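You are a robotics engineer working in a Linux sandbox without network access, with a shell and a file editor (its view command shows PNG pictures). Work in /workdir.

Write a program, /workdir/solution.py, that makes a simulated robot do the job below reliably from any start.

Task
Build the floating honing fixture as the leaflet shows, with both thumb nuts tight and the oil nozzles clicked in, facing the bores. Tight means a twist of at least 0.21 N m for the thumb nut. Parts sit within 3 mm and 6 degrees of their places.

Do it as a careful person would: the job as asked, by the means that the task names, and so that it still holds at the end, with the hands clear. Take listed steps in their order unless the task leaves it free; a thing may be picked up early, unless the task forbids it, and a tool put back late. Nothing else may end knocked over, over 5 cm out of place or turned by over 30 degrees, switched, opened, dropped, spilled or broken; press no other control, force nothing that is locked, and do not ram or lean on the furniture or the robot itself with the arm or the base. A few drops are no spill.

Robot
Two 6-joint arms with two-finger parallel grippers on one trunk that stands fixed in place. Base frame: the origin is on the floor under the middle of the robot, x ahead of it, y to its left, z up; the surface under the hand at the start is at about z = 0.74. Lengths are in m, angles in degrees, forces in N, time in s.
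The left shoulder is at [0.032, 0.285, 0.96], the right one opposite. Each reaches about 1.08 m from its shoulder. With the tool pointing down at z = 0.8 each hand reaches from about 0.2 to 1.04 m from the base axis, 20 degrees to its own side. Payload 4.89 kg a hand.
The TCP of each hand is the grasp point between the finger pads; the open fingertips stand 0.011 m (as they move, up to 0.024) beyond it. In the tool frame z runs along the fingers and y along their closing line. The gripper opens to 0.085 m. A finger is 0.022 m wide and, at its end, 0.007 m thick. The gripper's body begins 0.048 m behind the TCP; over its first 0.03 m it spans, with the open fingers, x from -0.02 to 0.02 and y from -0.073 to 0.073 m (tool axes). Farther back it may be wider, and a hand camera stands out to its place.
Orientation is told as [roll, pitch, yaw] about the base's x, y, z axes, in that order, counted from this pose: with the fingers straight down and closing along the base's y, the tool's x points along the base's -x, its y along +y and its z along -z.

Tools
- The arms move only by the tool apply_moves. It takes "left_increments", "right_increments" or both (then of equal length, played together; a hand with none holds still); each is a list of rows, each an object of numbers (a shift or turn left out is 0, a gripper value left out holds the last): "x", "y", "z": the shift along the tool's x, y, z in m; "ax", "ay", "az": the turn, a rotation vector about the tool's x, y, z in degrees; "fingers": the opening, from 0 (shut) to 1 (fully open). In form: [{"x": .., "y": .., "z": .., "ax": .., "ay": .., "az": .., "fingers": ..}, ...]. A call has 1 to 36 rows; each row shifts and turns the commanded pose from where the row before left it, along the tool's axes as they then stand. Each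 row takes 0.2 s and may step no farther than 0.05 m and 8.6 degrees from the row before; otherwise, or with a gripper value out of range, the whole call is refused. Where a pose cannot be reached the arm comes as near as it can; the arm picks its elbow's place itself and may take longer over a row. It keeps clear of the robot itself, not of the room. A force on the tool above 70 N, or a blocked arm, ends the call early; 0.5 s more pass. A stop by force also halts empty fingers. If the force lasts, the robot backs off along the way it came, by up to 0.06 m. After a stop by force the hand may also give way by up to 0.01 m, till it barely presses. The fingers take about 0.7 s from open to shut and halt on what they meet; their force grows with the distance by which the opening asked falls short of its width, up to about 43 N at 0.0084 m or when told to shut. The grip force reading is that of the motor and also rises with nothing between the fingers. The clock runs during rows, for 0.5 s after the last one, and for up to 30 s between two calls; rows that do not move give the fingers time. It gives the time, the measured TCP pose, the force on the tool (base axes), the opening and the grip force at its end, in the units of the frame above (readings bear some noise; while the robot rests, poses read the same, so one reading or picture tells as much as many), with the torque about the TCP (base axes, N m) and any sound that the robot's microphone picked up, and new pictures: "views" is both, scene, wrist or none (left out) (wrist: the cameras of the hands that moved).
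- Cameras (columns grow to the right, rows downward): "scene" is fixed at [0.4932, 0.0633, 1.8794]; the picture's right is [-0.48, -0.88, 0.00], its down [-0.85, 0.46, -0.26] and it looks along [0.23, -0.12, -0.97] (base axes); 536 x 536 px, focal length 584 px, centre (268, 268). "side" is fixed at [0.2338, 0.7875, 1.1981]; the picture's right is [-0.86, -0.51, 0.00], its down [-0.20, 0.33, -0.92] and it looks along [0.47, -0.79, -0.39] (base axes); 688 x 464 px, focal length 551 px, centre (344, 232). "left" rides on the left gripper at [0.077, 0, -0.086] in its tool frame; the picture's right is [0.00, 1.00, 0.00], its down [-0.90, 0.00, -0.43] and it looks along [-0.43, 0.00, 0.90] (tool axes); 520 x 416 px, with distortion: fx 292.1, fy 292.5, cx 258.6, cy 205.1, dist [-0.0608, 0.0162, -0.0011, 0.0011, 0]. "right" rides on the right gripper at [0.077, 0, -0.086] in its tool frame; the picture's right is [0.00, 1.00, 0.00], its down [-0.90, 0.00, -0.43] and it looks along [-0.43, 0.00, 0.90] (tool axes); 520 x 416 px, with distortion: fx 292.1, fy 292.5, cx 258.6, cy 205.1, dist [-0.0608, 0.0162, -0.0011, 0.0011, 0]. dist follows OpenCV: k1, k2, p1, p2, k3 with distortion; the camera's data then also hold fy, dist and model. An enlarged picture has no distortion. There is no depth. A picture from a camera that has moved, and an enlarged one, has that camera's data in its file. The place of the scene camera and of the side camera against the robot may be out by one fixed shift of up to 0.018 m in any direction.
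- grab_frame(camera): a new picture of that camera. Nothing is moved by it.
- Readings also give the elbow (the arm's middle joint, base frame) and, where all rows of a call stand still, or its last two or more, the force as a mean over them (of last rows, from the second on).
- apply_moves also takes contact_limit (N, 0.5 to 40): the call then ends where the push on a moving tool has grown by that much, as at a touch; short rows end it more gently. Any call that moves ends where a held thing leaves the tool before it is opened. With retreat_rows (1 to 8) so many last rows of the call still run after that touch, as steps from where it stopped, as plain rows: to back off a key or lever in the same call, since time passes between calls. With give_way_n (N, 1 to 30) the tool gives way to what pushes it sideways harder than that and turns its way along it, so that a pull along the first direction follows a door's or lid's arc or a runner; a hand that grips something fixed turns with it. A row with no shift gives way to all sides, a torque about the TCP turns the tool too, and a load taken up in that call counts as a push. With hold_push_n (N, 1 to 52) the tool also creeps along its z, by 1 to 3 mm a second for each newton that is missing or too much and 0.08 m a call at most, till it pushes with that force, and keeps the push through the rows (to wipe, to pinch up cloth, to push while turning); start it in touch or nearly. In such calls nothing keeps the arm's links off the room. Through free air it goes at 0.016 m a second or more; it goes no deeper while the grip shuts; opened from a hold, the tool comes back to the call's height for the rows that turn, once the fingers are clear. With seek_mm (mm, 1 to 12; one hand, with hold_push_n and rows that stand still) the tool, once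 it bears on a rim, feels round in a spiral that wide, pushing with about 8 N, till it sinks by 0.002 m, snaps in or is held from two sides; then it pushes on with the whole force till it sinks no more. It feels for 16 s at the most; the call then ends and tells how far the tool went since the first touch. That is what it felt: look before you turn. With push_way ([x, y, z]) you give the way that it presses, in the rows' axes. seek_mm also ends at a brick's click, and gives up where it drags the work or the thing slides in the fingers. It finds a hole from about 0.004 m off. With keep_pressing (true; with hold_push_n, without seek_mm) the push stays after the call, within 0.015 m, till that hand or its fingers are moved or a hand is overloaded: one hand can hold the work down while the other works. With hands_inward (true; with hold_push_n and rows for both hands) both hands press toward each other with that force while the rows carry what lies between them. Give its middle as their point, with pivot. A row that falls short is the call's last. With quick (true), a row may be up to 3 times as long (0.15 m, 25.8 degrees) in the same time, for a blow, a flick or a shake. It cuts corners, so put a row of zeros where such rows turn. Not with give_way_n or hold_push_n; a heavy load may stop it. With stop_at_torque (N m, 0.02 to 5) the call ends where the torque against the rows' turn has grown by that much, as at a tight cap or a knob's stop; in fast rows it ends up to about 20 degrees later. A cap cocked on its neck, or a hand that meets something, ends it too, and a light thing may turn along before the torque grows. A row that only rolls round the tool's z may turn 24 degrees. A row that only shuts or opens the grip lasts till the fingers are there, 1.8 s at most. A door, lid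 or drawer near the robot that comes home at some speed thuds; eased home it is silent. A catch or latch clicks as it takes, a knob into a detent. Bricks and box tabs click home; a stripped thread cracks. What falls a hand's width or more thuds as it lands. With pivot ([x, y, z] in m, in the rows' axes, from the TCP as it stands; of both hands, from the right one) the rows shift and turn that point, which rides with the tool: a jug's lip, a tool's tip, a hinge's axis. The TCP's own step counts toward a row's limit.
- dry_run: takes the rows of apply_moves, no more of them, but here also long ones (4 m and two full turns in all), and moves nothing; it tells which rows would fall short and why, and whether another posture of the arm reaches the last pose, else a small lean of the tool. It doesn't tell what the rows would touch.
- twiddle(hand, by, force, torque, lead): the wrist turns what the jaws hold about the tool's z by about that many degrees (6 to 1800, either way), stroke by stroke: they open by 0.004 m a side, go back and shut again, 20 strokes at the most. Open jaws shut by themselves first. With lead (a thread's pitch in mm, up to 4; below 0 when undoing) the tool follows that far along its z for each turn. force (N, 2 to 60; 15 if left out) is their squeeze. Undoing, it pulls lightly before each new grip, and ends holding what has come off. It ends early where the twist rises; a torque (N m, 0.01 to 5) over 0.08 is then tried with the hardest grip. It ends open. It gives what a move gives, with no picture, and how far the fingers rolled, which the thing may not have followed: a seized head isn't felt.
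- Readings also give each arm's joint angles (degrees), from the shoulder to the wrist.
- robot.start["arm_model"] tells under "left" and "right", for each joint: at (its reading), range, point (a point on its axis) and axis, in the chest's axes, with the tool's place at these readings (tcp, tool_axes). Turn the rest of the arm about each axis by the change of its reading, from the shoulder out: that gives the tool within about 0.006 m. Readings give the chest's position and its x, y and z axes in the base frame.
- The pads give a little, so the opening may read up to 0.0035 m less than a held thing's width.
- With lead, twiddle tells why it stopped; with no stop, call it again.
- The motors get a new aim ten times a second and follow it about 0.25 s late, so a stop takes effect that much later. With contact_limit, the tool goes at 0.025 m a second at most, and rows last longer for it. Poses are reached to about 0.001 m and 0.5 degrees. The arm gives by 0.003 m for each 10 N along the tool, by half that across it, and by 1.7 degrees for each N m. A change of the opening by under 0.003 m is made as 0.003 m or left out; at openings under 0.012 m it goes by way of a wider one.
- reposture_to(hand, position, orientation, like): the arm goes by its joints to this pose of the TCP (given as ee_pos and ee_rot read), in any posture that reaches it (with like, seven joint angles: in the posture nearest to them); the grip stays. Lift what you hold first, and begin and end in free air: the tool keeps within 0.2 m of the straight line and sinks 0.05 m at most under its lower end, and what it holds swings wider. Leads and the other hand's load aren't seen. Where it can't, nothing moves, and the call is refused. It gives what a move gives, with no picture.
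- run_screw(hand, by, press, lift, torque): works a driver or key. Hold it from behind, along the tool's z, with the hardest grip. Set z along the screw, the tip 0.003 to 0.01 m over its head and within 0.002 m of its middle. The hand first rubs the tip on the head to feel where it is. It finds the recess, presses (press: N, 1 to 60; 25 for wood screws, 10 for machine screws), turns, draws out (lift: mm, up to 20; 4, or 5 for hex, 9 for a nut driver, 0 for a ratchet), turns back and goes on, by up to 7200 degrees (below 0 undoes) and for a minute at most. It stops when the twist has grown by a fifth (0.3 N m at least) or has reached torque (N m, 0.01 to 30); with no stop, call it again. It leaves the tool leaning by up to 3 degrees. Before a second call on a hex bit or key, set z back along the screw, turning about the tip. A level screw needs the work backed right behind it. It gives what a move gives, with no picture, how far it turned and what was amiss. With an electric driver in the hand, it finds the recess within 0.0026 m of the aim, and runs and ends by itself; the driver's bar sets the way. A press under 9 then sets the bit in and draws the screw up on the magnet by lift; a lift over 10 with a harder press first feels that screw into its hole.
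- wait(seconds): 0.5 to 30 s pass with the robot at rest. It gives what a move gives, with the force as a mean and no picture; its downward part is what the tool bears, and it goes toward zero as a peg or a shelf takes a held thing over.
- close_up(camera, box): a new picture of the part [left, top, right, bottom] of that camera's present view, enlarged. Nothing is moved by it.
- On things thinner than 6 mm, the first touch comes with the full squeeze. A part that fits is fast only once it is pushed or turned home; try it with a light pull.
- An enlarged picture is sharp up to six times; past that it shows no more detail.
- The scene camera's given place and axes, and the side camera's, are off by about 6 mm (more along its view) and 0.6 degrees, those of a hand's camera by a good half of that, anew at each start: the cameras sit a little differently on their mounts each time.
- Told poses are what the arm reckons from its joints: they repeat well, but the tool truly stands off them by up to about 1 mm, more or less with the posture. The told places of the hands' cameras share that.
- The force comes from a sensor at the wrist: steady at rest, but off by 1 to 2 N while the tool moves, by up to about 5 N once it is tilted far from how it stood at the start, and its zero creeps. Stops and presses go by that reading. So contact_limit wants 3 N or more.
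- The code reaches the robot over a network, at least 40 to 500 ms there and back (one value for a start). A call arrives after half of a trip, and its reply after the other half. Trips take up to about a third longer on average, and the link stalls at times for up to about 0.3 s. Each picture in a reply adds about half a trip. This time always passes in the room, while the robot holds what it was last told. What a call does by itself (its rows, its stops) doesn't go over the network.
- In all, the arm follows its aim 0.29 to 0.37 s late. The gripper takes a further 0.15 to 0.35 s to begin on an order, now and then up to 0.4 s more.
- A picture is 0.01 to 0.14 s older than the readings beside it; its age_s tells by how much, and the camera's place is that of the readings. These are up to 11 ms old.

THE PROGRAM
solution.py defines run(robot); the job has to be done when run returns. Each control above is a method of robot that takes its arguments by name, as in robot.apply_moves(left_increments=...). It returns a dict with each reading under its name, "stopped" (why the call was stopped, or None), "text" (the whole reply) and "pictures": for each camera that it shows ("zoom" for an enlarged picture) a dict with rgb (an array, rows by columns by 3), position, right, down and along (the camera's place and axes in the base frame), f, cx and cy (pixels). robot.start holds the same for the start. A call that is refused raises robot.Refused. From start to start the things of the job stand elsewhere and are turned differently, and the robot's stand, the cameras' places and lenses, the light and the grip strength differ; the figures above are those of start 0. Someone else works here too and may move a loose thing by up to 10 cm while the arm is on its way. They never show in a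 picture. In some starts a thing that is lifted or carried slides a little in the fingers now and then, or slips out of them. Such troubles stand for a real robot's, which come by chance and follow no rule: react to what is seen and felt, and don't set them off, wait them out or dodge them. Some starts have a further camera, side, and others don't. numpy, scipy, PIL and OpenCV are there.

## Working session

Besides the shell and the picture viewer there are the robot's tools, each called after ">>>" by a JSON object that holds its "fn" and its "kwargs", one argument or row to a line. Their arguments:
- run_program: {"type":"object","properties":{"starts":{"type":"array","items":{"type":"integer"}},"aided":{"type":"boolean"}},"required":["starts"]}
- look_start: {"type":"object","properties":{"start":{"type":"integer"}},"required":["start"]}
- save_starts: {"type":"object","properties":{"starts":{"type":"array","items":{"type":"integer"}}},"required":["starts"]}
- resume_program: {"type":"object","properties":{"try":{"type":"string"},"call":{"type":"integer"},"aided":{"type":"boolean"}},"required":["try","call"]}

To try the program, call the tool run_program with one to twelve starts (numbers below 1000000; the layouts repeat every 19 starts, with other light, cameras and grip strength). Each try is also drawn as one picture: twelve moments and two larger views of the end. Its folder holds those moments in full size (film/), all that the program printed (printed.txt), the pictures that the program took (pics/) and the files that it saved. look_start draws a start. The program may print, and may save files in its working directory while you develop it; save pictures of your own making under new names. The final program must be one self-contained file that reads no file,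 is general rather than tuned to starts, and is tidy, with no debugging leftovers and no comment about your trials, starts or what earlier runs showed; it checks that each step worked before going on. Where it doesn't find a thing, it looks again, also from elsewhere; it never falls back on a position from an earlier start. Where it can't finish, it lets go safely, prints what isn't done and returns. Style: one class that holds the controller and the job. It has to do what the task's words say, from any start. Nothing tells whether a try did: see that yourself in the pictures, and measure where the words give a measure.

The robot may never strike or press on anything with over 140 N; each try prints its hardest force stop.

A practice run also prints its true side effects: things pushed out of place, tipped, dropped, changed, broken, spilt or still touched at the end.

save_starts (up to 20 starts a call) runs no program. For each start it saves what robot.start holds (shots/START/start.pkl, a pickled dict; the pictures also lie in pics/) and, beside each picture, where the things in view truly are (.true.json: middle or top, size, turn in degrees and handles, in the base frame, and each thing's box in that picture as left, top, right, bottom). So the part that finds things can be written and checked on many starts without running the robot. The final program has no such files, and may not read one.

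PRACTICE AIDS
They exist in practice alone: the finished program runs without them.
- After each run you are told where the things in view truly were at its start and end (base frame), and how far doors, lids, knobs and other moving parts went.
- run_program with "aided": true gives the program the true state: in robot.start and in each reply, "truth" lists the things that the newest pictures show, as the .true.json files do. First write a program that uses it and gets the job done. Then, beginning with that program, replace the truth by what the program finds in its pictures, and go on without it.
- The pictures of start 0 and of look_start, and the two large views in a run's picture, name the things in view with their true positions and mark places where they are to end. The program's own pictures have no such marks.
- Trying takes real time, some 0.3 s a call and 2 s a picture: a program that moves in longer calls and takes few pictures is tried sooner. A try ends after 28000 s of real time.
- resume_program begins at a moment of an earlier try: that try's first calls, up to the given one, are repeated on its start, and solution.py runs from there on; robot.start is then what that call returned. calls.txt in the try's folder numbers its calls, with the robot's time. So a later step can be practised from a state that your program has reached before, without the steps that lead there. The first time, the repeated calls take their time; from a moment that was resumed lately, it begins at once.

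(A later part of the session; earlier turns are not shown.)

```bash
cd /workdir; ls -d */ | head -30; cat rep.py; cat tail_dev.py; cat devwrap.py; grep -n -i "nest" src/2_shapes.py src/4_planning.py src/3_vision.py
```

```text
__pycache__/
mc/
mcsrc/
pics/
runs/
shots/
src/
src_v1/
src_v2/
src_v3/
src_v4/
src_v5/
src_v6/
start0/
v/
"""short report of runs: python3 rep.py 014"""
import glob,sys,re
for d in sorted(glob.glob(f'runs/{sys.argv[1]}*')):
    try: L=open(d+'/log.txt').read().split('\n')
    except Exception as e: print(d,e); continue
    s=int(d.split('start')[1]); print('==',d,'layout',s%19,L[-2] if len(L)>1 else '','asides',sum('ASIDE' in l for l in L),'|',open(d+'/printed.txt').read().strip().split('\n')[-1][:150] if glob.glob(d+'/printed.txt') else '')
    for l in L:
        if '!!!' in l or 'lack {\'' in l or ('heard' in l and 'snap' not in l): print('   ',l[:60]+' ... '+l[-60:] if len(l)>140 else l)

import sys,time,pickle,os,traceback; sys.path.insert(0,'/workdir')
from devwrap import wrap
def run(robot):
    Dev=wrap(FixtureBuilder,globals())
    if robot.start['t']>1:
        path=min(open('/workdir/resume.txt').read().split(),key=lambda p:abs(pickle.load(open(p,'rb'))['readings']['t']-robot.start['t']))
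        job=Dev.resumed(robot,path); job.inject=0
    else: job=Dev(robot)
    try: job.build()
    finally: job.finish_log()
"""Development-only logging wrapper."""
import numpy as np, pickle, time, cv2, traceback
np.set_printoptions(precision=1,suppress=True,linewidth=220)
def wrap(Base,G):
    LOG=open('log.txt','w'); turn_of=G['turn_of']; inverse=G['inverse']; SH=G['SHAPES']
    def ps(p): return f"{p[:3,3]} tilt{G['angle_between'](p[:3,2],[0,0,np.sign(p[2,2]) or 1]):.1f} yaw{G['heading'](p[:3,0]):.1f}"
    def d(a,b): w=inverse(a)@b; return f"{w[:3,3]}{turn_of(w)}"
    class Dev(Base):
        inject=0; n=0; depth=0; calls=0; pics=0
        def log(s,*a): print(f"[{s.calls} {s.readings['t']:.0f}s]"+' '*s.depth,*a,file=LOG,flush=True)
        def call(s,control,**k):
            s.calls+=1
            try: return Base.call(s,control,**k)
            finally:
                r=s.readings; h=k.get('hand') or ('left' if 'left_increments' in k else 'right')
                if r['stopped'] and 'changed by as much' not in r['stopped'] or control!='apply_moves' or 'hold_push_n' in k or 'heard' in r['text']:
                    extra=[l for l in r['text'].split('\n') if not l.startswith(('left_','right_','t:','chest','left joints','right joints'))]
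                    s.log('  ~',control,{a:b for a,b in k.items() if 'incr' not in a},r[h+'_ee_pos'],'F',r[h+'_force'],'T',r[h+'_torque'],'op',r[h+'_opening'],' | '.join(extra).replace('the force on the tool changed by as much as was asked; the commanded pose now lies on the row\'s line, as far along as the tool got','touch')[:400])
        def close_up(s,cam,box):
            s.calls+=1; p=Base.close_up(s,cam,box); s.last=p; return p
        def hand_view(s,hand,points=None):
            v=Base.hand_view(s,hand,points); v.rgb=s.last['rgb']; s.view=v; return v
        def snap(s,tag,items):
            v=s.view; im=v.rgb[:,:,::-1].copy()
            for kind,pose in items:
                P,T=G['visible_edges'](SH[kind],pose,v)
                if len(P):
                    for u in G['project'](v,G['carry'](pose,P)): cv2.circle(im,(int(round(u[0])),int(round(u[1]))),0,(0,255,0),-1)
            cv2.putText(im,f"{s.calls} {tag}",(4,14),0,.5,(0,0,255),1)
            cv2.imwrite(f'd{s.calls:04d}_{tag.replace(" ","_")}.jpg',im)
            pickle.dump(dict(rgb=v.rgb,pose=v.pose,f=v.f,centre=v.centre,blockers=v.blockers,items=items,tag=tag,table=s.table,tools={h:s.tool(h) for h in G['HANDS']},woods=s.woods),open(f'd{s.calls:04d}.pkl','wb'))
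            return ' '.join(f"{k[:3]}={x:.2f}" for k,x in G['judge'](SH[items[0][0]],items[0][1],[v]).items())
        def checkpoint(s,**more):
            s.log('CHECKPOINT',s.calls)
            pickle.dump(dict({k:v for k,v in vars(s).items() if k not in('robot','view','last')},**more),open(f'ck{s.calls}.pkl','wb'))
        @classmethod
        def resumed(C,robot,path):
            s=C.__new__(C); vars(s).update(dict(clicked=False,drops=[],snags=[],shaken=False)); vars(s).update(pickle.load(open(path,'rb'))); s.robot=robot; s.readings.update(robot.start)
            for t in s.things:
                if hasattr(t,'place'): t.place=[p for p in G['STEPS'][t.kind].places if np.allclose(p,t.place)][0]
            return s
        def finish_log(s):
            s.log('cpu %.0f'%time.process_time())
        def calibrate(s,hand):
            Base.calibrate(s,hand); s.log('calib',hand,d(np.eye(4),s.corrections[hand]),'plate',ps(s.plate_poses[hand]))
        def get_bearings(s):
            if getattr(s,'beared',0): return
            Base.get_bearings(s); s.beared=1; s.log('lack',{k:G['lacking'](s.things,k) for k in G['PART_COUNTS'] if G['lacking'](s.things,k)})
        def survey(s,*a,**k):
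            before=s.loose(); Base.survey(s,*a,**k); s.log('survey',[(t.kind,*G['centre_of'](t).round().astype(int).tolist(),round(float(t.pose[2,2]),1)) for t in s.things if t.loose and not any(G['coincide'](t,o) for o in before)],'lack',{k:G['lacking'](s.things,k) for k in G['PART_COUNTS'] if G['lacking'](s.things,k)})
        def inspect(s,hand,part,*a,**k):
            old=part.pose
            try: return Base.inspect(s,hand,part,*a,**k)
            finally: s.log('inspect',hand,part.kind,ps(part.pose),'moved',part.pose[:3,3]-old[:3,3],s.snap('see '+part.kind,[(part.kind,part.pose)]))
        def inspect_seat(s,hand,part,place):
            old=G['turned_to_match']; got=[]
            def spy(*a): got.append(old(*a)); return got[-1]
            G['turned_to_match']=spy
            try: return Base.inspect_seat(s,hand,part,place)
            finally:
                G['turned_to_match']=old
                if got: s.log('SEAT',hand,part.kind,ps(inverse(s.plate_poses[hand]@place)@got[0]),s.snap('seat '+part.kind,[(part.kind,got[0])]))
        def inspect_hold(s,hand,*a):
            h=s.holds[hand]; old=h.grip
            try: return Base.inspect_hold(s,hand,*a)
            finally: s.log('hold',h.part.kind,'shift',h.grip[:3,3]-old[:3,3],turn_of(h.grip@inverse(old)),s.snap('hold '+h.part.kind,[(h.part.kind,s.tool(hand)@h.grip)]))
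        def inspect_plate(s,hand):
            p=Base.inspect_plate(s,hand); s.log('plate',d(s.plate_poses[hand],p),s.snap('plate',[('plate',p)])); return p
        def grasp(s,hand,part,pick):
            s.log('GRASP',hand,part.kind,getattr(pick.grip,'key','held'),'cost %.1f'%pick.cost,'open',pick.opening); Base.grasp(s,hand,part,pick)
        def close_on(s,hand,part,grip):
            try: return Base.close_on(s,hand,part,grip)
            finally: s.log('closed %.1f of %.1f'%(s.opening(hand),grip.width),'F',s.readings[hand+'_force'],s.readings[hand+'_gripper_force'])
        def drag(s,hand,part,pick,way):
            s.log('DRAG' if pick.opening else 'SHOVE',hand,part.kind,way); Base.drag(s,hand,part,pick,way)
        def centre_nest(s,nest):
            n=s.calls; old=G['search']; got=[]
            def spy(*a): got.extend(old(*a)); s.log('NEST',[(G['carry'](inverse(a[1][0]),f.pose[:3,3]),round(float(f.support),2)) for f in got],got and s.snap('nest',[('nest',got[0].pose)])); return got
            G['search']=spy
            try: Base.centre_nest(s,nest)
            finally: G['search']=old
        def lower_in(s,hand,kind,place):
            if s.inject and s.rng.random()<s.inject*(1 if kind not in s.done else .15):
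                s.done.append(kind); r=s.rng; h=s.holds[hand]; put=s.put_option(hand,s.plate.pose@place)
                by=np.array([r.uniform(-90,50),r.uniform(-80,80),0])*(.4 if kind=='bridge' else 1); goal=G['turned_about'](G['shifted'](put.tool,by),r.normal(0,1,3)*(4 if kind=='bridge' else 12),put.tool[:3,3]+by)
                cloud=np.vstack([G['carry'](goal@h.grip,SH[kind].cloud),G['carry'](goal,np.vstack(G['hand_clouds'](h.width,85.3)))])
                goal=G['shifted'](goal,[0,0,24-G['heights_over'](s.ground().wide,cloud).min()]); s.travel(hand,goal)
                s.holds[hand]=None; s.set_opening(hand,85.3); s.drops.append(s.tool(hand)[:2,3]); s.log('INJECT',kind,G['carry'](inverse(s.plate.pose),s.tool(hand)[:3,3]))
                raise RuntimeError('dropped on purpose: '+kind)
            put=Base.lower_in(s,hand,kind,place); s.log('IN',kind,'off',s.tool(hand)[:3,3]-put.tool[:3,3],'cost %.1f'%put.cost,ps(put.tool),'F',s.readings[hand+'_force']); return put
        def feel_down(s,hand,tool,depth):
            r=Base.feel_down(s,hand,tool,depth); s.log('feel %s %.1f'%(s.holds[hand].part.kind,r),'F',s.readings[hand+'_force']); return r
        def plan(s,kind,places):
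            p=Base.plan(s,kind,places)
            if p.cost>9: s.log('plan %.1f'%p.cost,p.hand,p.part.kind,getattr(getattr(p.pick,'grip',0),'key',0),p.drag,p.place is not None)
            return p
        def set_aside(s,hand):
            part=s.holds[hand].part; Base.set_aside(s,hand); s.log('ASIDE',part.kind,ps(part.pose))
        def fit_part(s,step):
            s.checkpoint()
            try: return Base.fit_part(s,step)
            except RuntimeError as e: s.log('!!!',e); raise
        def clear_hands(s):
            try: return Base.clear_hands(s)
            except RuntimeError as e: s.log('!!! clear',e); raise
    return Dev
src/2_shapes.py:114:def nest_shape():
src/2_shapes.py:205:    "nest": nest_shape(),
src/2_shapes.py:217:ONE_WAY_UP = ("float ring", "nest", "thumb nut")
src/4_planning.py:152:SYMMETRY = {"float ring": 180, "nest": 180, "bridge": 180, "nozzle": 360}
src/4_planning.py:153:GRIP_HEIGHTS = {"guide sleeve": (3, 13.3), "float ring": (2,), "nest": (3,), "bushing": (3, 9.8),
src/4_planning.py:287:PART_COUNTS = {"bridge": 1, "nozzle": 2, "float ring": 2, "guide sleeve": 2, "nest": 2, "bushing": 2,
src/4_planning.py:409:    are still where they are remembered, then the others, the plainest first."""
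src/4_planning.py:454:    "nest": step_of(0, BORE_Y, 12, depth=4),
src/4_planning.py:487:    if kind in ("float ring", "nest") and abs(pose[2, 2]) > 0.7:
src/3_vision.py:32:    """The commonest warm chroma in a picture that shows much of the bench."""
src/3_vision.py:212:    finest = [max(0.9 * pixel_size(view, pivot), 0.15) for view in views]
src/3_vision.py:214:    for stage, width in enumerate(np.geomspace(blur, min(*finest, blur), 6)):
src/3_vision.py:219:            for view, (points, tangents), fine in zip(views, models, finest):
```

```bash
cd /workdir; sed -n 60,218p src/2_shapes.py; d=$(ls -d runs/026*start203); echo $d; grep -n -E "NEST|!!!|CHECKPOINT|SEAT|IN |feel|survey" $d/log.txt | tail -50 | cut -c1-220
```

```text
def lathe_skin(profile, colour):
    skin = []
    for a, b in zip(np.array(profile, float), np.array(profile[1:], float)):
        length, face, out = norm(b - a), unit(b - a), spokes(24)
        if length >= 2:
            for share in (np.arange(np.ceil(length / 6)) + 0.5) / np.ceil(length / 6):
                radius, height = a + share * (b - a)
                skin.append(tinted(radius * out + height * Z, face[1] * out - face[0] * Z, colour))
    return np.vstack(skin)


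def lathe_part(profile, colour, solids, marks=()):
    """A round part from its (radius, height) profile; marks are edges that tell how it is turned."""
    closed = profile + profile[:2]
    walls = [((0, 0, a[1]), (0, 0, b[1]), a[0], b[0]) for a, b in zip(profile, profile[1:])
             if a[0] == b[0] and b[1] > a[1]]
    radius, height = np.max(profile, axis=0)
    return shape_of([circles(closed), *marks], [lathe_skin(closed[:-1], colour)], solids, walls,
                    colour=colour, radius=radius, height=height, marks=marks)


def unmarked(shape):
    """A round part without the edges that depend on how it is turned."""
    marks = sum(map(len, getattr(shape, "marks", ())))
    return altered(shape, edges=shape.edges[:len(shape.edges) - marks])


def washer(inner, outer, height, inner_chamfer, outer_chamfer):
    i, o = inner_chamfer, outer_chamfer
    return [(outer - o, 0), (outer, o), (outer, height - o), (outer - o, height),
            (inner + i, height), (inner, height - i), (inner, i), (inner + i, 0)]


def plain_part(inner, outer, height, colour):
    return lathe_part(washer(inner, outer, height, 0.95, 0.9), colour, [tube(inner, outer, 0, height)])


def slots(way, inner, outer):
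    """The rims of the two slots across the underside of a ring."""
    side = np.cross(Z, way) * 4.3
    return [line(s * (inner + 1) * way + t * side, s * (outer - 1.3) * way + t * side, -Z, -Z, 0.5)
            for s, t in product((-1, 1), repeat=2)]


def ring_shape():
    """The tabs lie along x, the slots under the ring along y."""
    tabs = [rectangle(a, b, -3, 3, 16, 1.0) for a, b in ((19.7, 26.4), (-26.4, -19.7))]
    flanks = [line((s * 20.3, t * 4, height), (s * 26, t * 4, height), t * Y, normal, 1.0)
              for s in (-1, 1) for t in (-1, 1) for height, normal in ((15, unit(t * Y + Z)), (12, t * Y))]
    solids = [tube(19.4, 27, 0, 12), box((19.5, -4, 12), (26.5, 4, 16)), box((-26.5, -4, 12), (-19.5, 4, 16))]
    return lathe_part(washer(19.4, 27, 12, 0.85, 0.6), BRASS, solids, tabs + flanks + slots(Y, 19.1, 27))


def nest_shape():
    """The white marks, and the slots under them, lie along x."""
    profile = [(26, 0), (27, 1), (27, 17), (26, 18), (23.75, 18), (22.45, 16.7), (22.45, 10.1),
               (15.55, 10.1), (14.7, 9.25), (14.7, 0)]
    marks = [rectangle(a, b, -1.6, 1.6, 18, 0.5) for a, b in ((23.6, 25.8), (-25.8, -23.6))]
    solids = [tube(15, 27, 0, 10), tube(22.3, 27, 8, 18)]
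    return lathe_part(profile, GREY, solids, marks + slots(X, 15, 27))


def nut_shape():
    profile = [(8.4, 0), (9, 0.6), (9, 6), (15.2, 6), (15.8, 6.7), (15.8, 19.3), (15.2, 20),
               (5.4, 20), (4.2, 18.8), (4.2, 0)]
    return lathe_part(profile, GREY, [tube(4.2, 9, 0, 8), tube(4.2, 16, 6, 20)])


def nozzle_shape():
    """It stands on the tip of its pin, with the spout along x."""
    stem = [(0, 0), (2.9, 0), (3.9, 1), (3.9, 10), (5.85, 10), (6.85, 11), (6.85, 73.5)]
    head = [(6.85, 73.5), (7, 73.5), (8, 74.5), (8, 91), (7, 92), (0, 92)]
    root, bend, tip = np.array([(8.5, 0, 83.5), (16, 0, 81.35), (30.2, 0, 77.45)])
    rods = [(a * Z, b * Z, radius, radius) for a, b, radius in ((1, 10, 3.9), (11.5, 73.5, 6.85), (75, 91, 8))]
    rods += [(root, bend, 4.35, 4.35), (bend, tip, 4.35, 2.0)]
    axis, length = along(bend, tip)
    spout = carry(axis, np.vstack([(4.6 - 2.4 * share) * spokes(24) + share * length * Z
                                   for share in np.linspace(0.2, 0.95, 16)]))
    skin = [lathe_skin(stem, BRASS), lathe_skin(head, ORANGE)]
    skin += [tinted(np.linspace(root, tip, 19)[1:-2] + 2 * side, side, ORANGE) for side in (Y, -Y, Z)]
    solids = [tube(0, 4, 0, 12), tube(0, 7, 10, 76), tube(0, 8, 74, 92), rod(root, bend, 4.4), rod(bend, tip, 2.8)]
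    return shape_of([circles(stem + head[1:], gap=2.0)], skin, solids, rods, 46 * Z, colour=ORANGE, spout=spout)


def bridge_shape():
    """It lies along y, like the base plate."""
    outline = rectangle(-23.6, 23.6, -107.6, 107.6, 12, 2.0)
    holes = [countersink(0, s * y, 12, r, 1.0) for y, r in ((BORE_Y, 15.5), (STUD_Y, 4.5)) for s in (-1, 1)]
    foot = rectangle(-24, 24, -108, 108, 0.4, 4.0)
    foot[:, 6:9] = foot[:, 9:]
    face = np.vstack([grid((-20, 20), spread(104, 8), (12,)), grid(spread(14, 7), (-72, -10, 0, 10, 72), (12,))])
    return shape_of([outline, foot, *holes], [tinted(face, Z, BLUE)], [box((-24, -108, 0), (24, 108, 12))],
                    colour=BLUE, height=12)


def plate_shape():
    """The origin lies on the top face between the bores; x points to the nozzle holes."""
    outline = rectangle(-45, 70, -125, 125, 0)
    edges, rods, solids = [outline], [], [box((-45, -125, -PLATE_HEIGHT), (70, 125, 0))]
    for s in (-1, 1):
        edges += [countersink(0, s * BORE_Y, 0, 18.7, 1.3), countersink(NOZZLE_X, s * BORE_Y, 0, 4.3, 1.0)]
        rods.append(((0, s * STUD_Y, 3), (0, s * STUD_Y, 50), 4, 4))
        solids.append(tube(0, 4, 0, STUD_HEIGHT, frame((0, s * STUD_Y, 0))))
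        solids += [tube(0, 6, 0, 5, frame((x, s * 113, 0))) for x in (-33, 58)]
        solids += [box((-4, -3, 0), (4, 3, 4), frame((0, s * BORE_Y + key, 0))) for key in (-24, 24)]
    skin = [tinted(grid((-36, 30, 62), spread(105, 15)), Z, GREY), surround(outline, 22)]
    return shape_of(edges, skin, solids, rods)


def rest_shape():
    outline = rectangle(-25, 25, -85, 85, 3)
    bars = [(s * 68 - 6, s * 68 + 6) for s in (-1, 1)]
    solids = [box((-25, -85, 0), (25, 85, 3))] + [box((-25, a, 0), (25, b, 16)) for a, b in bars]
    skin = [tinted(grid((-16, 0, 16), spread(72, 12), (3,)), Z, GREY), surround(outline, 14)]
    return shape_of([outline] + [rectangle(-25, 25, a, b, 16) for a, b in bars], skin, solids)


def holder_shape():
    outline = rectangle(-15, 15, -45, 45, 15)
    edges = [outline, rectangle(-12, 12, 45, 67, 3), rectangle(-12, 12, -67, -45, 3)]
    solids = [box((-15, -45, 0), (15, 45, 15)), box((-12, -67, 0), (12, 67, 3))]
    solids += [tube(0, 5, 0, 7, frame((0, s * 56, 0))) for s in (-1, 1)]
    skin = [tinted(grid((-8, 8), spread(60, 10), (9,)), Z, GREY), surround(rectangle(-15, 15, -67, 67, 3), 14)]
    return shape_of(edges, skin, solids)


def leaflet_shape():
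    """The board leans back from its lower edge, which lies along y."""
    lean = frame((0, 0, 12), -58.5 * Y)
    outline = rectangle(0, 297, -210, 210, 0, 8.0)
    edges = np.hstack([carry(lean, outline[:, :3])] + [outline[:, i:i + 3] @ lean[:3, :3].T for i in (3, 6, 9)])
    margin = carry(lean, np.vstack([grid((8,), spread(200, 20)), grid(range(20, 200, 20), (-202, 202))]))
    outside = np.vstack([grid((-14,), spread(200, 20)), grid((0, 15), (-235, 235))])
    skin = [tinted(margin, lean[:3, 2], GREY), tinted(outside, Z, WOOD)]
    solids = [box((-10, -216, -2), (303, 216, 0), lean)]
    return shape_of([edges], skin, solids)


PLATE_HEIGHT, STUD_HEIGHT = 20.0, 66.0
BORE_Y, STUD_Y, NOZZLE_X = 37.0, 92.0, 50.0

SHAPES = {
    "guide sleeve": plain_part(14.5, 18.5, 19, BRASS),
    "float ring": ring_shape(),
    "nest": nest_shape(),
    "bushing": plain_part(14.0, 22, 20, GREY),
    "spacer": plain_part(4.3, 10, 43, GREY),
    "bridge": bridge_shape(),
    "thumb nut": nut_shape(),
    "nozzle": nozzle_shape(),
    "plate": plate_shape(),
    "rest": rest_shape(),
    "holder": holder_shape(),
    "leaflet": leaflet_shape(),
}

ONE_WAY_UP = ("float ring", "nest", "thumb nut")
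NOZZLE_SIDES = [spin(X, side * 89.1) @ spin(Z, -side * 10) for side in (1, -1)]
runs/026_start203
57:[161 343s] SEAT left float ring [ 1.1 -0.6  0.1] tilt0.5 yaw-0.3 sup=0.83 col=0.98 sig=0.91 mer=0.82
58:[161 343s] CHECKPOINT 161
65:[180 390s] feel nest 0.7 F [-0.3, -0.2, 1.4]
66:[180 390s] IN nest off [-0.4 -0.2  0.7] cost 0.0 [ 809.1 -135.9  793.9] tilt0.6 yaw134.9 F [-0.3, -0.2, 1.4]
67:[184 394s] SEAT right nest [ 0.1 -0.2  0.4] tilt0.3 yaw0.4 sup=0.90 col=0.99 sig=0.96 mer=0.89
68:[184 394s] CHECKPOINT 184
75:[201 429s] feel nest 0.6 F [1.5, 0.0, 4.4]
76:[201 429s] IN nest off [-0.   0.4  0.6] cost 0.0 [809.1 -62.3 794. ] tilt0.8 yaw135.2 F [1.5, 0.0, 4.4]
77:[206 435s] SEAT right nest [0.2 0.2 0.4] tilt0.3 yaw-0.1 sup=0.91 col=0.99 sig=0.96 mer=0.90
78:[206 435s] CHECKPOINT 206
84:[221 466s] feel bushing 0.6 F [-0.3, -0.4, 6.1]
85:[221 466s] IN bushing off [ 0.6 -0.   0.6] cost 0.0 [ 809.2 -136.7  813.1] tilt0.3 yaw164.9 F [-0.3, -0.4, 6.1]
86:[226 473s] SEAT right bushing [0.1 0.5 1. ] tilt1.0 yaw-0.0 sup=0.91 col=0.98 sig=0.94 mer=0.89
87:[226 473s] CHECKPOINT 226
93:[240 500s] feel bushing 0.4 F [0.1, 0.5, 6.9]
94:[240 500s] IN bushing off [0.5 0.1 0.4] cost 0.0 [809.7 -62.7 812.3] tilt0.4 yaw165.1 F [0.1, 0.5, 6.9]
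95:[245 507s] SEAT right bushing [-0.   0.1  1. ] tilt1.0 yaw-0.0 sup=0.91 col=0.98 sig=0.94 mer=0.89
96:[245 507s] CHECKPOINT 245
102:[259 541s] feel spacer 0.1 F [-0.5, 0.0, 0.8]
103:[259 541s] IN spacer off [ 0.2 -1.1  0.1] cost 0.0 [ 808.9 -190.3  813.5] tilt1.0 yaw134.6 F [-0.5, 0.0, 0.8]
104:[263 547s] SEAT right spacer [-0.2 -0.6  0.6] tilt0.2 yaw-0.0 sup=0.91 col=0.95 sig=0.83 mer=0.88
105:[263 547s] CHECKPOINT 263
111:[280 580s] feel spacer -0.1 F [-1.7, -0.7, 7.2]
112:[280 580s] IN spacer off [ 0.6  0.2 -0.1] cost 1.2 [808.7  -8.  813.3] tilt0.4 yaw179.8 F [-1.7, -0.7, 7.2]
113:[285 587s] SEAT right spacer [ 0.3 -0.3  0.6] tilt0.2 yaw-0.0 sup=0.78 col=0.95 sig=0.83 mer=0.76
114:[285 587s] CHECKPOINT 285
120:[300 616s] feel bridge 1.0 F [-2.0, 0.9, 4.7]
121:[300 616s] IN bridge off [0.2 0.4 1. ] cost 0.1 [ 809.5 -101.   826.4] tilt0.5 yaw-90.0 F [-2.0, 0.9, 4.7]
122:[305 623s] SEAT right bridge [0.3 0.1 1.3] tilt0.6 yaw-0.0 sup=0.90 col=0.99 sig=0.95 mer=0.89
123:[305 623s] CHECKPOINT 305
127:[312 638s] !!! the right hand has missed the thumb nut
128:[324 647s] survey [('nozzle', 634, -198, 750, 0.1), ('thumb nut', 719, -297, 750, 1.0)] lack {}
129:[324 647s] CHECKPOINT 324
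130:[327 660s] NEST [(array([-1.6, -0. ,  0. ]), 0.71), (array([-4.6, -0.1, -0. ]), 0.32), (array([ 5. , -0.1, -0. ]), 0.3)] sup=0.71 col=0.00 sig=0.01 mer=0.21
131:[336 674s] NEST [(array([-4.1, -0. , -0. ]), 0.32), (array([-1.9, -0. , -0. ]), 0.67), (array([ 5.3, -0. ,  0. ]), 0.31)] sup=0.32 col=0.67 sig=0.11 mer=0.25
137:[358 714s] feel thumb nut 7.4 F [1.2, -1.4, -0.4]
138:[358 714s] IN thumb nut off [ 0.6 -0.2  7.4] cost 0.0 [ 807.3 -191.7  844.9] tilt0.3 yaw-179.9 F [1.2, -1.4, -0.4]
144:[365 895s] SEAT right thumb nut [ 0.8  0.2 -1. ] tilt1.0 yaw-0.0 sup=0.76 col=0.98 sig=0.80 mer=0.75
145:[365 895s] CHECKPOINT 365
151:[381 926s] feel thumb nut 7.5 F [1.4, -0.1, 0.0]
152:[381 926s] IN thumb nut off [ 0.5 -0.1  7.5] cost 0.3 [808.2  -7.4 845.3] tilt0.9 yaw165.3 F [1.4, -0.1, 0.0]
158:[388 1109s] SEAT right thumb nut [ 0.7 -0.  -0.6] tilt0.9 yaw-0.0 sup=0.82 col=0.98 sig=0.80 mer=0.81
159:[388 1109s] CHECKPOINT 388
168:[419 1191s] feel nozzle 7.0 F [-0.3, -0.2, -0.6]
169:[419 1191s] IN nozzle off [ 1.1 -0.3  7. ] cost 0.3 [ 860.7 -136.7  843.2] tilt0.2 yaw-179.9 F [-0.3, -0.2, -0.6]
173:[437 1223s] SEAT right nozzle [-0.5  0.3  0.1] tilt0.9 yaw-0.9 sup=0.76 col=0.98 sig=0.78 mer=0.75
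174:[437 1223s] CHECKPOINT 437
183:[466 1290s] feel nozzle 7.4 F [-0.3, -1.0, -1.4]
184:[466 1290s] IN nozzle off [ 0.1 -0.3  7.4] cost 0.5 [855.8 -62.3 845.1] tilt19.9 yaw179.4 F [-0.3, -1.0, -1.4]
189:[484 1320s] SEAT left nozzle [-1.6 -0.6 -1.1] tilt2.0 yaw0.7 sup=0.76 col=0.98 sig=0.77 mer=0.75
```

```bash
cd /workdir; sed -n 126,136p runs/026_start203/log.txt | cut -c1-200; sed -n 322,346p runs/026_start203/calls.txt | cut -c1-160; cat > solution.py <<'EOF'
def run(robot):
    r=robot.grab_frame(camera="scene")
    for t in r.get("truth",[]):
        if any(k in t["name"] for k in ("nest","plate","bushing","ring")): print(t)
EOF
```

```text
[312 638s] closed 45.2 of 31.6 F [-0.5, -0.6, 0.6] 0.0
[312 638s] !!! the right hand has missed the thumb nut
[324 647s] survey [('nozzle', 634, -198, 750, 0.1), ('thumb nut', 719, -297, 750, 1.0)] lack {}
[324 647s] CHECKPOINT 324
[327 660s] NEST [(array([-1.6, -0. ,  0. ]), 0.71), (array([-4.6, -0.1, -0. ]), 0.32), (array([ 5. , -0.1, -0. ]), 0.3)] sup=0.71 col=0.00 sig=0.01 mer=0.21
[336 674s] NEST [(array([-4.1, -0. , -0. ]), 0.32), (array([-1.9, -0. , -0. ]), 0.67), (array([ 5.3, -0. ,  0. ]), 0.31)] sup=0.32 col=0.67 sig=0.11 mer=0.25
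[346 692s] inspect right thumb nut [ 719.8 -296.3  739.5] tilt0.0 yaw-0.0 moved [ 1.3  1.1 -0.3] sup=0.73 col=0.98 sig=0.83 mer=0.72
[346 692s] GRASP right thumb nut (0, 7, 0, 0) cost 0.1 open 45.6
[350 702s] closed 32.0 of 31.6 F [-0.8, 0.5, 0.6] 43.0
[355 708s] hold thumb nut shift [-0.5  0.4  0.1] [ 0.2  0.4 -0. ] sup=0.75 col=0.98 sig=0.80 mer=0.73
[356 708s] plate [ 0.2  0.2 -0. ][-0.  0. -0.] sup=0.95 col=0.93 sig=0.23 mer=0.90
322 650.6 s close_up
323 651.2 s close_up
324 651.8 s close_up
325 658.6 s apply_moves
326 660.0 s apply_moves
327 660.4 s close_up
328 662.2 s apply_moves
329 663.6 s apply_moves
330 666.4 s apply_moves
331 668.1 s apply_moves
332 669.6 s apply_moves
333 671.4 s apply_moves
334 673.0 s apply_moves
335 674.5 s apply_moves
336 674.9 s close_up
337 676.6 s apply_moves
338 678.0 s apply_moves
339 680.7 s apply_moves
340 682.3 s apply_moves
341 683.8 s apply_moves
342 685.8 s apply_moves
343 687.4 s apply_moves
344 690.9 s apply_moves
345 692.5 s apply_moves
346 693.0 s close_up
```

>>> {"fn": "resume_program", "kwargs": {
  "try": "026_start203",
  "call": 324,
  "aided": true
}}

```text
start 203: the program ran to its end; ended at 653 s after 1 calls; force stops 0; side effects: none; picture: runs/027_start203/film.png
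truly, at the start (base frame, m): bronze guide sleeve middle [0.724, -0.105, 0.749], turned 29.0 degrees; brass float ring middle [0.934, 0.004, 0.748], turned -65.0 degrees; black nest middle [0.626, 0.283, 0.749], turned 72.0 degrees; raw bushing middle [0.712, -0.403, 0.75], turned -54.0 degrees; spacer sleeve middle [0.845, -0.53, 0.761], turned 102.0 degrees; bronze guide sleeve middle [0.97, -0.116, 0.749], turned 154.0 degrees; brass float ring middle [0.826, 0.406, 0.748], turned 146.0 degrees; black nest middle [0.766, 0.096, 0.749], turned 55.0 degrees; raw bushing middle [0.869, -0.47, 0.75], turned 31.0 degrees; spacer sleeve middle [0.89, -0.211, 0.761], turned -146.0 degrees; blue clamp bridge middle [0.967, 0.124, 0.762], turned -90.0 degrees; thumb nut middle [0.786, -0.546, 0.75], turned 70.0 degrees; oil nozzle middle [0.632, -0.209, 0.745], turned -104.0 degrees; thumb nut middle [0.81, -0.336, 0.75], turned 116.0 degrees; oil nozzle middle [0.949, -0.232, 0.745], turned 14.0 degrees
truly, at the end (base frame, m): bronze guide sleeve middle [0.81, -0.137, 0.757], turned 74.0 degrees; brass float ring middle [0.81, -0.137, 0.768], turned -90.0 degrees; black nest middle [0.81, -0.063, 0.781], turned 0.0 degrees; raw bushing middle [0.81, -0.063, 0.792], turned -53.0 degrees; spacer sleeve middle [0.81, -0.193, 0.781], turned 71.0 degrees; bronze guide sleeve middle [0.81, -0.063, 0.757], turned -161.0 degrees; brass float ring middle [0.81, -0.063, 0.768], turned 90.0 degrees; black nest middle [0.81, -0.137, 0.781], turned 0.0 degrees; raw bushing middle [0.81, -0.137, 0.792], turned 31.0 degrees; spacer sleeve middle [0.81, -0.008, 0.781], turned -146.0 degrees; blue clamp bridge middle [0.81, -0.1, 0.809], turned -90.0 degrees; thumb nut middle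 [0.786, -0.546, 0.75], turned 70.0 degrees; oil nozzle middle [0.632, -0.209, 0.745], turned -104.0 degrees; thumb nut middle [0.721, -0.296, 0.75], turned 115.0 degrees; oil nozzle middle [0.949, -0.232, 0.745], turned 14.0 degrees
{'name': 'brass float ring', 'centre': [0.81, -0.137, 0.768], 'size': [0.054, 0.054, 0.016], 'yaw': -90.0, 'tilt': 0, 'foot_top_z': [0.76, 0.776]}
{'name': 'black nest', 'centre': [0.81, -0.063, 0.781], 'size': [0.054, 0.054, 0.018], 'yaw': 0.0, 'tilt': 0, 'foot_top_z': [0.772, 0.79]}
{'name': 'raw bushing', 'centre': [0.81, -0.063, 0.792], 'size': [0.044, 0.044, 0.02], 'yaw': -53.0, 'tilt': 0, 'foot_top_z': [0.782, 0.802]}
{'name': 'brass float ring', 'centre': [0.81, -0.063, 0.768], 'size': [0.054, 0.054, 0.016], 'yaw': 90.0, 'tilt': 0, 'foot_top_z': [0.76, 0.776]}
{'name': 'black nest', 'centre': [0.81, -0.137, 0.781], 'size': [0.054, 0.054, 0.018], 'yaw': 0.0, 'tilt': 0, 'foot_top_z': [0.772, 0.79]}
{'name': 'raw bushing', 'centre': [0.81, -0.137, 0.792], 'size': [0.044, 0.044, 0.02], 'yaw': 31.0, 'tilt': 0, 'foot_top_z': [0.782, 0.802]}
```

>>> {"fn": "resume_program", "kwargs": {
  "try": "026_start203",
  "call": 343,
  "aided": true
}}

```text
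start 203: the program ran to its end; ended at 688 s after 1 calls; force stops 0; side effects: none; picture: runs/028_start203/film.png
truly, at the start (base frame, m): bronze guide sleeve middle [0.724, -0.105, 0.749], turned 29.0 degrees; brass float ring middle [0.934, 0.004, 0.748], turned -65.0 degrees; black nest middle [0.626, 0.283, 0.749], turned 72.0 degrees; raw bushing middle [0.712, -0.403, 0.75], turned -54.0 degrees; spacer sleeve middle [0.845, -0.53, 0.761], turned 102.0 degrees; bronze guide sleeve middle [0.97, -0.116, 0.749], turned 154.0 degrees; brass float ring middle [0.826, 0.406, 0.748], turned 146.0 degrees; black nest middle [0.766, 0.096, 0.749], turned 55.0 degrees; raw bushing middle [0.869, -0.47, 0.75], turned 31.0 degrees; spacer sleeve middle [0.89, -0.211, 0.761], turned -146.0 degrees; blue clamp bridge middle [0.967, 0.124, 0.762], turned -90.0 degrees; thumb nut middle [0.786, -0.546, 0.75], turned 70.0 degrees; oil nozzle middle [0.632, -0.209, 0.745], turned -104.0 degrees; thumb nut middle [0.81, -0.336, 0.75], turned 116.0 degrees; oil nozzle middle [0.949, -0.232, 0.745], turned 14.0 degrees
truly, at the end (base frame, m): bronze guide sleeve middle [0.81, -0.137, 0.757], turned 74.0 degrees; brass float ring middle [0.81, -0.137, 0.768], turned -90.0 degrees; black nest middle [0.808, -0.063, 0.781], turned 0.0 degrees; raw bushing middle [0.808, -0.063, 0.792], turned -53.0 degrees; spacer sleeve middle [0.81, -0.193, 0.781], turned 71.0 degrees; bronze guide sleeve middle [0.81, -0.063, 0.757], turned -161.0 degrees; brass float ring middle [0.81, -0.063, 0.768], turned 90.0 degrees; black nest middle [0.809, -0.137, 0.781], turned 0.0 degrees; raw bushing middle [0.809, -0.137, 0.792], turned 31.0 degrees; spacer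 sleeve middle [0.81, -0.008, 0.781], turned -146.0 degrees; blue clamp bridge middle [0.81, -0.1, 0.809], turned -90.0 degrees; thumb nut middle [0.786, -0.546, 0.75], turned 70.0 degrees; oil nozzle middle [0.632, -0.209, 0.745], turned -104.0 degrees; thumb nut middle [0.721, -0.296, 0.75], turned 115.0 degrees; oil nozzle middle [0.949, -0.232, 0.745], turned 14.0 degrees; leaflet middle [1.144, -0.144, 0.873], turned -86.0 degrees
{'name': 'brass float ring', 'centre': [0.81, -0.137, 0.768], 'size': [0.054, 0.054, 0.016], 'yaw': -90.0, 'tilt': 0, 'foot_top_z': [0.76, 0.776]}
{'name': 'black nest', 'centre': [0.808, -0.063, 0.781], 'size': [0.054, 0.054, 0.018], 'yaw': 0.0, 'tilt': 0, 'foot_top_z': [0.772, 0.79]}
{'name': 'raw bushing', 'centre': [0.808, -0.063, 0.792], 'size': [0.044, 0.044, 0.02], 'yaw': -53.0, 'tilt': 0, 'foot_top_z': [0.782, 0.802]}
{'name': 'brass float ring', 'centre': [0.81, -0.063, 0.768], 'size': [0.054, 0.054, 0.016], 'yaw': 90.0, 'tilt': 0, 'foot_top_z': [0.76, 0.776]}
{'name': 'black nest', 'centre': [0.809, -0.137, 0.781], 'size': [0.054, 0.054, 0.018], 'yaw': 0.0, 'tilt': 0, 'foot_top_z': [0.772, 0.79]}
{'name': 'raw bushing', 'centre': [0.809, -0.137, 0.792], 'size': [0.044, 0.044, 0.02], 'yaw': 31.0, 'tilt': 0, 'foot_top_z': [0.782, 0.802]}
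```

```bash
cd /workdir; cat ed.py; sed -n 1,157p src/1_geometry.py
```

```text
import re
V='/workdir/src/3_vision.py'; P='/workdir/src/4_planning.py'; S='/workdir/src/2_shapes.py'; J='/workdir/src/5_job.py'; Gm='/workdir/src/1_geometry.py'
def sub(path,a,b,n=1):
    s=open(path).read(); assert s.count(a)>=1,(path,a); assert n==0 or s.count(a)==n,(path,a,s.count(a)); open(path,'w').write(s.replace(a,b))
def redef(path,name,text):
    """replaces a function or method"""
    s=open(path).read(); m=re.search(r'^( *)def '+name+r'\(',s,re.M); assert m,name
    ind=m.group(1); e=re.compile(r'\n\n+(?= {0,%d}\S)'%len(ind)).search(s,m.start())
    open(path,'w').write(s[:m.start()]+text.strip('\n')+(s[e.start():] if e else '\n'))
"""Builds the floating honing fixture that the leaflet shows.

Parts are found by their colours and located by fitting their outlines to camera pictures. Grips
are chosen by a search that knows the reach of the arms and the shape of the hands.
Lengths are in millimetres, angles in degrees; a pose is a 4 x 4 matrix in the base frame.
"""
from functools import lru_cache
from itertools import product
from types import SimpleNamespace as Record

import cv2
import numpy as np
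from scipy.spatial.transform import Rotation

# ---------------------------------------------------------------------------------------------
# Poses and solids
# ---------------------------------------------------------------------------------------------

X, Y, Z = np.eye(3)


def altered(record, **changes):
    return Record(**{**vars(record), **changes})


def frame(at=(0, 0, 0), turn=(0, 0, 0)):
    """The pose at a point, turned by a rotation vector."""
    pose = np.eye(4)
    pose[:3, :3] = cv2.Rodrigues(np.radians(np.array(turn, float)))[0]
    pose[:3, 3] = at
    return pose


def spin(axis, angle):
    return frame(turn=np.multiply(axis, angle))


def inverse(pose):
    result = np.eye(4)
    result[:3, :3] = pose[:3, :3].T
    result[:3, 3] = -pose[:3, 3] @ pose[:3, :3]
    return result


def carry(pose, points):
    return np.asarray(points, float) @ pose[:3, :3].T + pose[:3, 3]


def shifted(pose, by):
    return frame(by) @ pose


def turned_about(pose, turn, pivot):
    return frame(pivot, turn) @ shifted(pose, -np.asarray(pivot))


def turn_of(pose):
    return Rotation.from_matrix(pose[:3, :3]).as_rotvec(degrees=True)


def apart(pose, other):
    """How far two poses are apart, a degree counting as two millimetres."""
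    cosine = np.clip(((pose[:3, :3] * other[:3, :3]).sum() - 1) / 2, -1, 1)
    return max(norm(pose[:3, 3] - other[:3, 3]), 2 * np.degrees(np.arccos(cosine)))


def norm(vectors):
    return np.linalg.norm(vectors, axis=-1)


def unit(vectors):
    return np.asarray(vectors, float) / np.maximum(norm(vectors), 1e-9)[..., None]


def angle_between(a, b):
    return np.degrees(np.arctan2(norm(np.cross(a, b)), np.dot(a, b)))


def swing(a, b):
    """The shortest turn that takes direction a to direction b."""
    return unit(np.cross(a, b)) * angle_between(a, b)


def wrapped(angle, period=360.0):
    return (angle + period / 2) % period - period / 2


def heading(direction):
    return np.degrees(np.arctan2(direction[1], direction[0]))


def spread(reach, step):
    """Evenly spaced values from -reach to reach, zero among them."""
    count = int(reach / step)
    return np.arange(-count, count + 1) * float(step)


def grid(xs, ys, zs=(0.0,)):
    return np.stack(np.meshgrid(xs, ys, zs, indexing="ij"), -1).reshape(-1, 3).astype(float)


def box(low, high, pose=np.eye(4)):
    return pose, np.array(low, float), np.array(high, float)


def tube(inner, outer, bottom, top, pose=np.eye(4)):
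    """A solid round the z axis of its pose; its bounds are (radius, height)."""
    return pose, np.array([inner or -outer, bottom], float), np.array([outer, top], float)


def along(start, end):
    """The pose at start whose z axis points to end, and the length between them."""
    way = np.subtract(end, start)
    return frame(start, swing(Z, way + 1e-6 * Y)), norm(way)


def rod(start, end, radius):
    pose, length = along(start, end)
    return tube(0, radius, 0, length, pose)


def placed(solids, pose):
    return [(pose @ own, low, high) for own, low, high in solids]


def distance(solids, points):
    """Signed distance of each point from the nearest of the solids."""
    nearest = np.full(len(points), 1e3)
    for pose, low, high in solids:
        local = (points - pose[:3, 3]) @ pose[:3, :3]
        if len(low) == 2:
            local = np.column_stack([np.hypot(local[:, 0], local[:, 1]), local[:, 2]])
        beyond = np.maximum(low - local, local - high).T
        outside = np.sqrt((np.maximum(beyond, 0) ** 2).sum(0))
        nearest = np.minimum(nearest, outside + np.minimum(np.maximum.reduce(beyond), 0))
    return nearest


def shell(solids, gap):
    """Points on the surfaces of the solids, about gap apart."""
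    clouds = []
    for pose, low, high in solids:
        if len(low) == 2:
            low = np.maximum(low, [0, -np.inf])
        ticks = [np.linspace(a, b, int(np.ceil((b - a) / gap)) + 1) for a, b in zip(low, high)]
        nodes = np.stack(np.meshgrid(*ticks), -1).reshape(-1, len(low))
        nodes = nodes[((nodes == low) | (nodes == high)).any(1)]
        if len(low) == 2:
            nodes = np.vstack([r * spokes(1 + int(6.3 * r / gap)) + z * Z for r, z in nodes])
        clouds.append(carry(pose, nodes))
    return np.vstack(clouds)


def spokes(count):
    angles = (np.arange(count) + 0.5) * 2 * np.pi / count
    return np.column_stack([np.cos(angles), np.sin(angles), np.zeros(count)])
```

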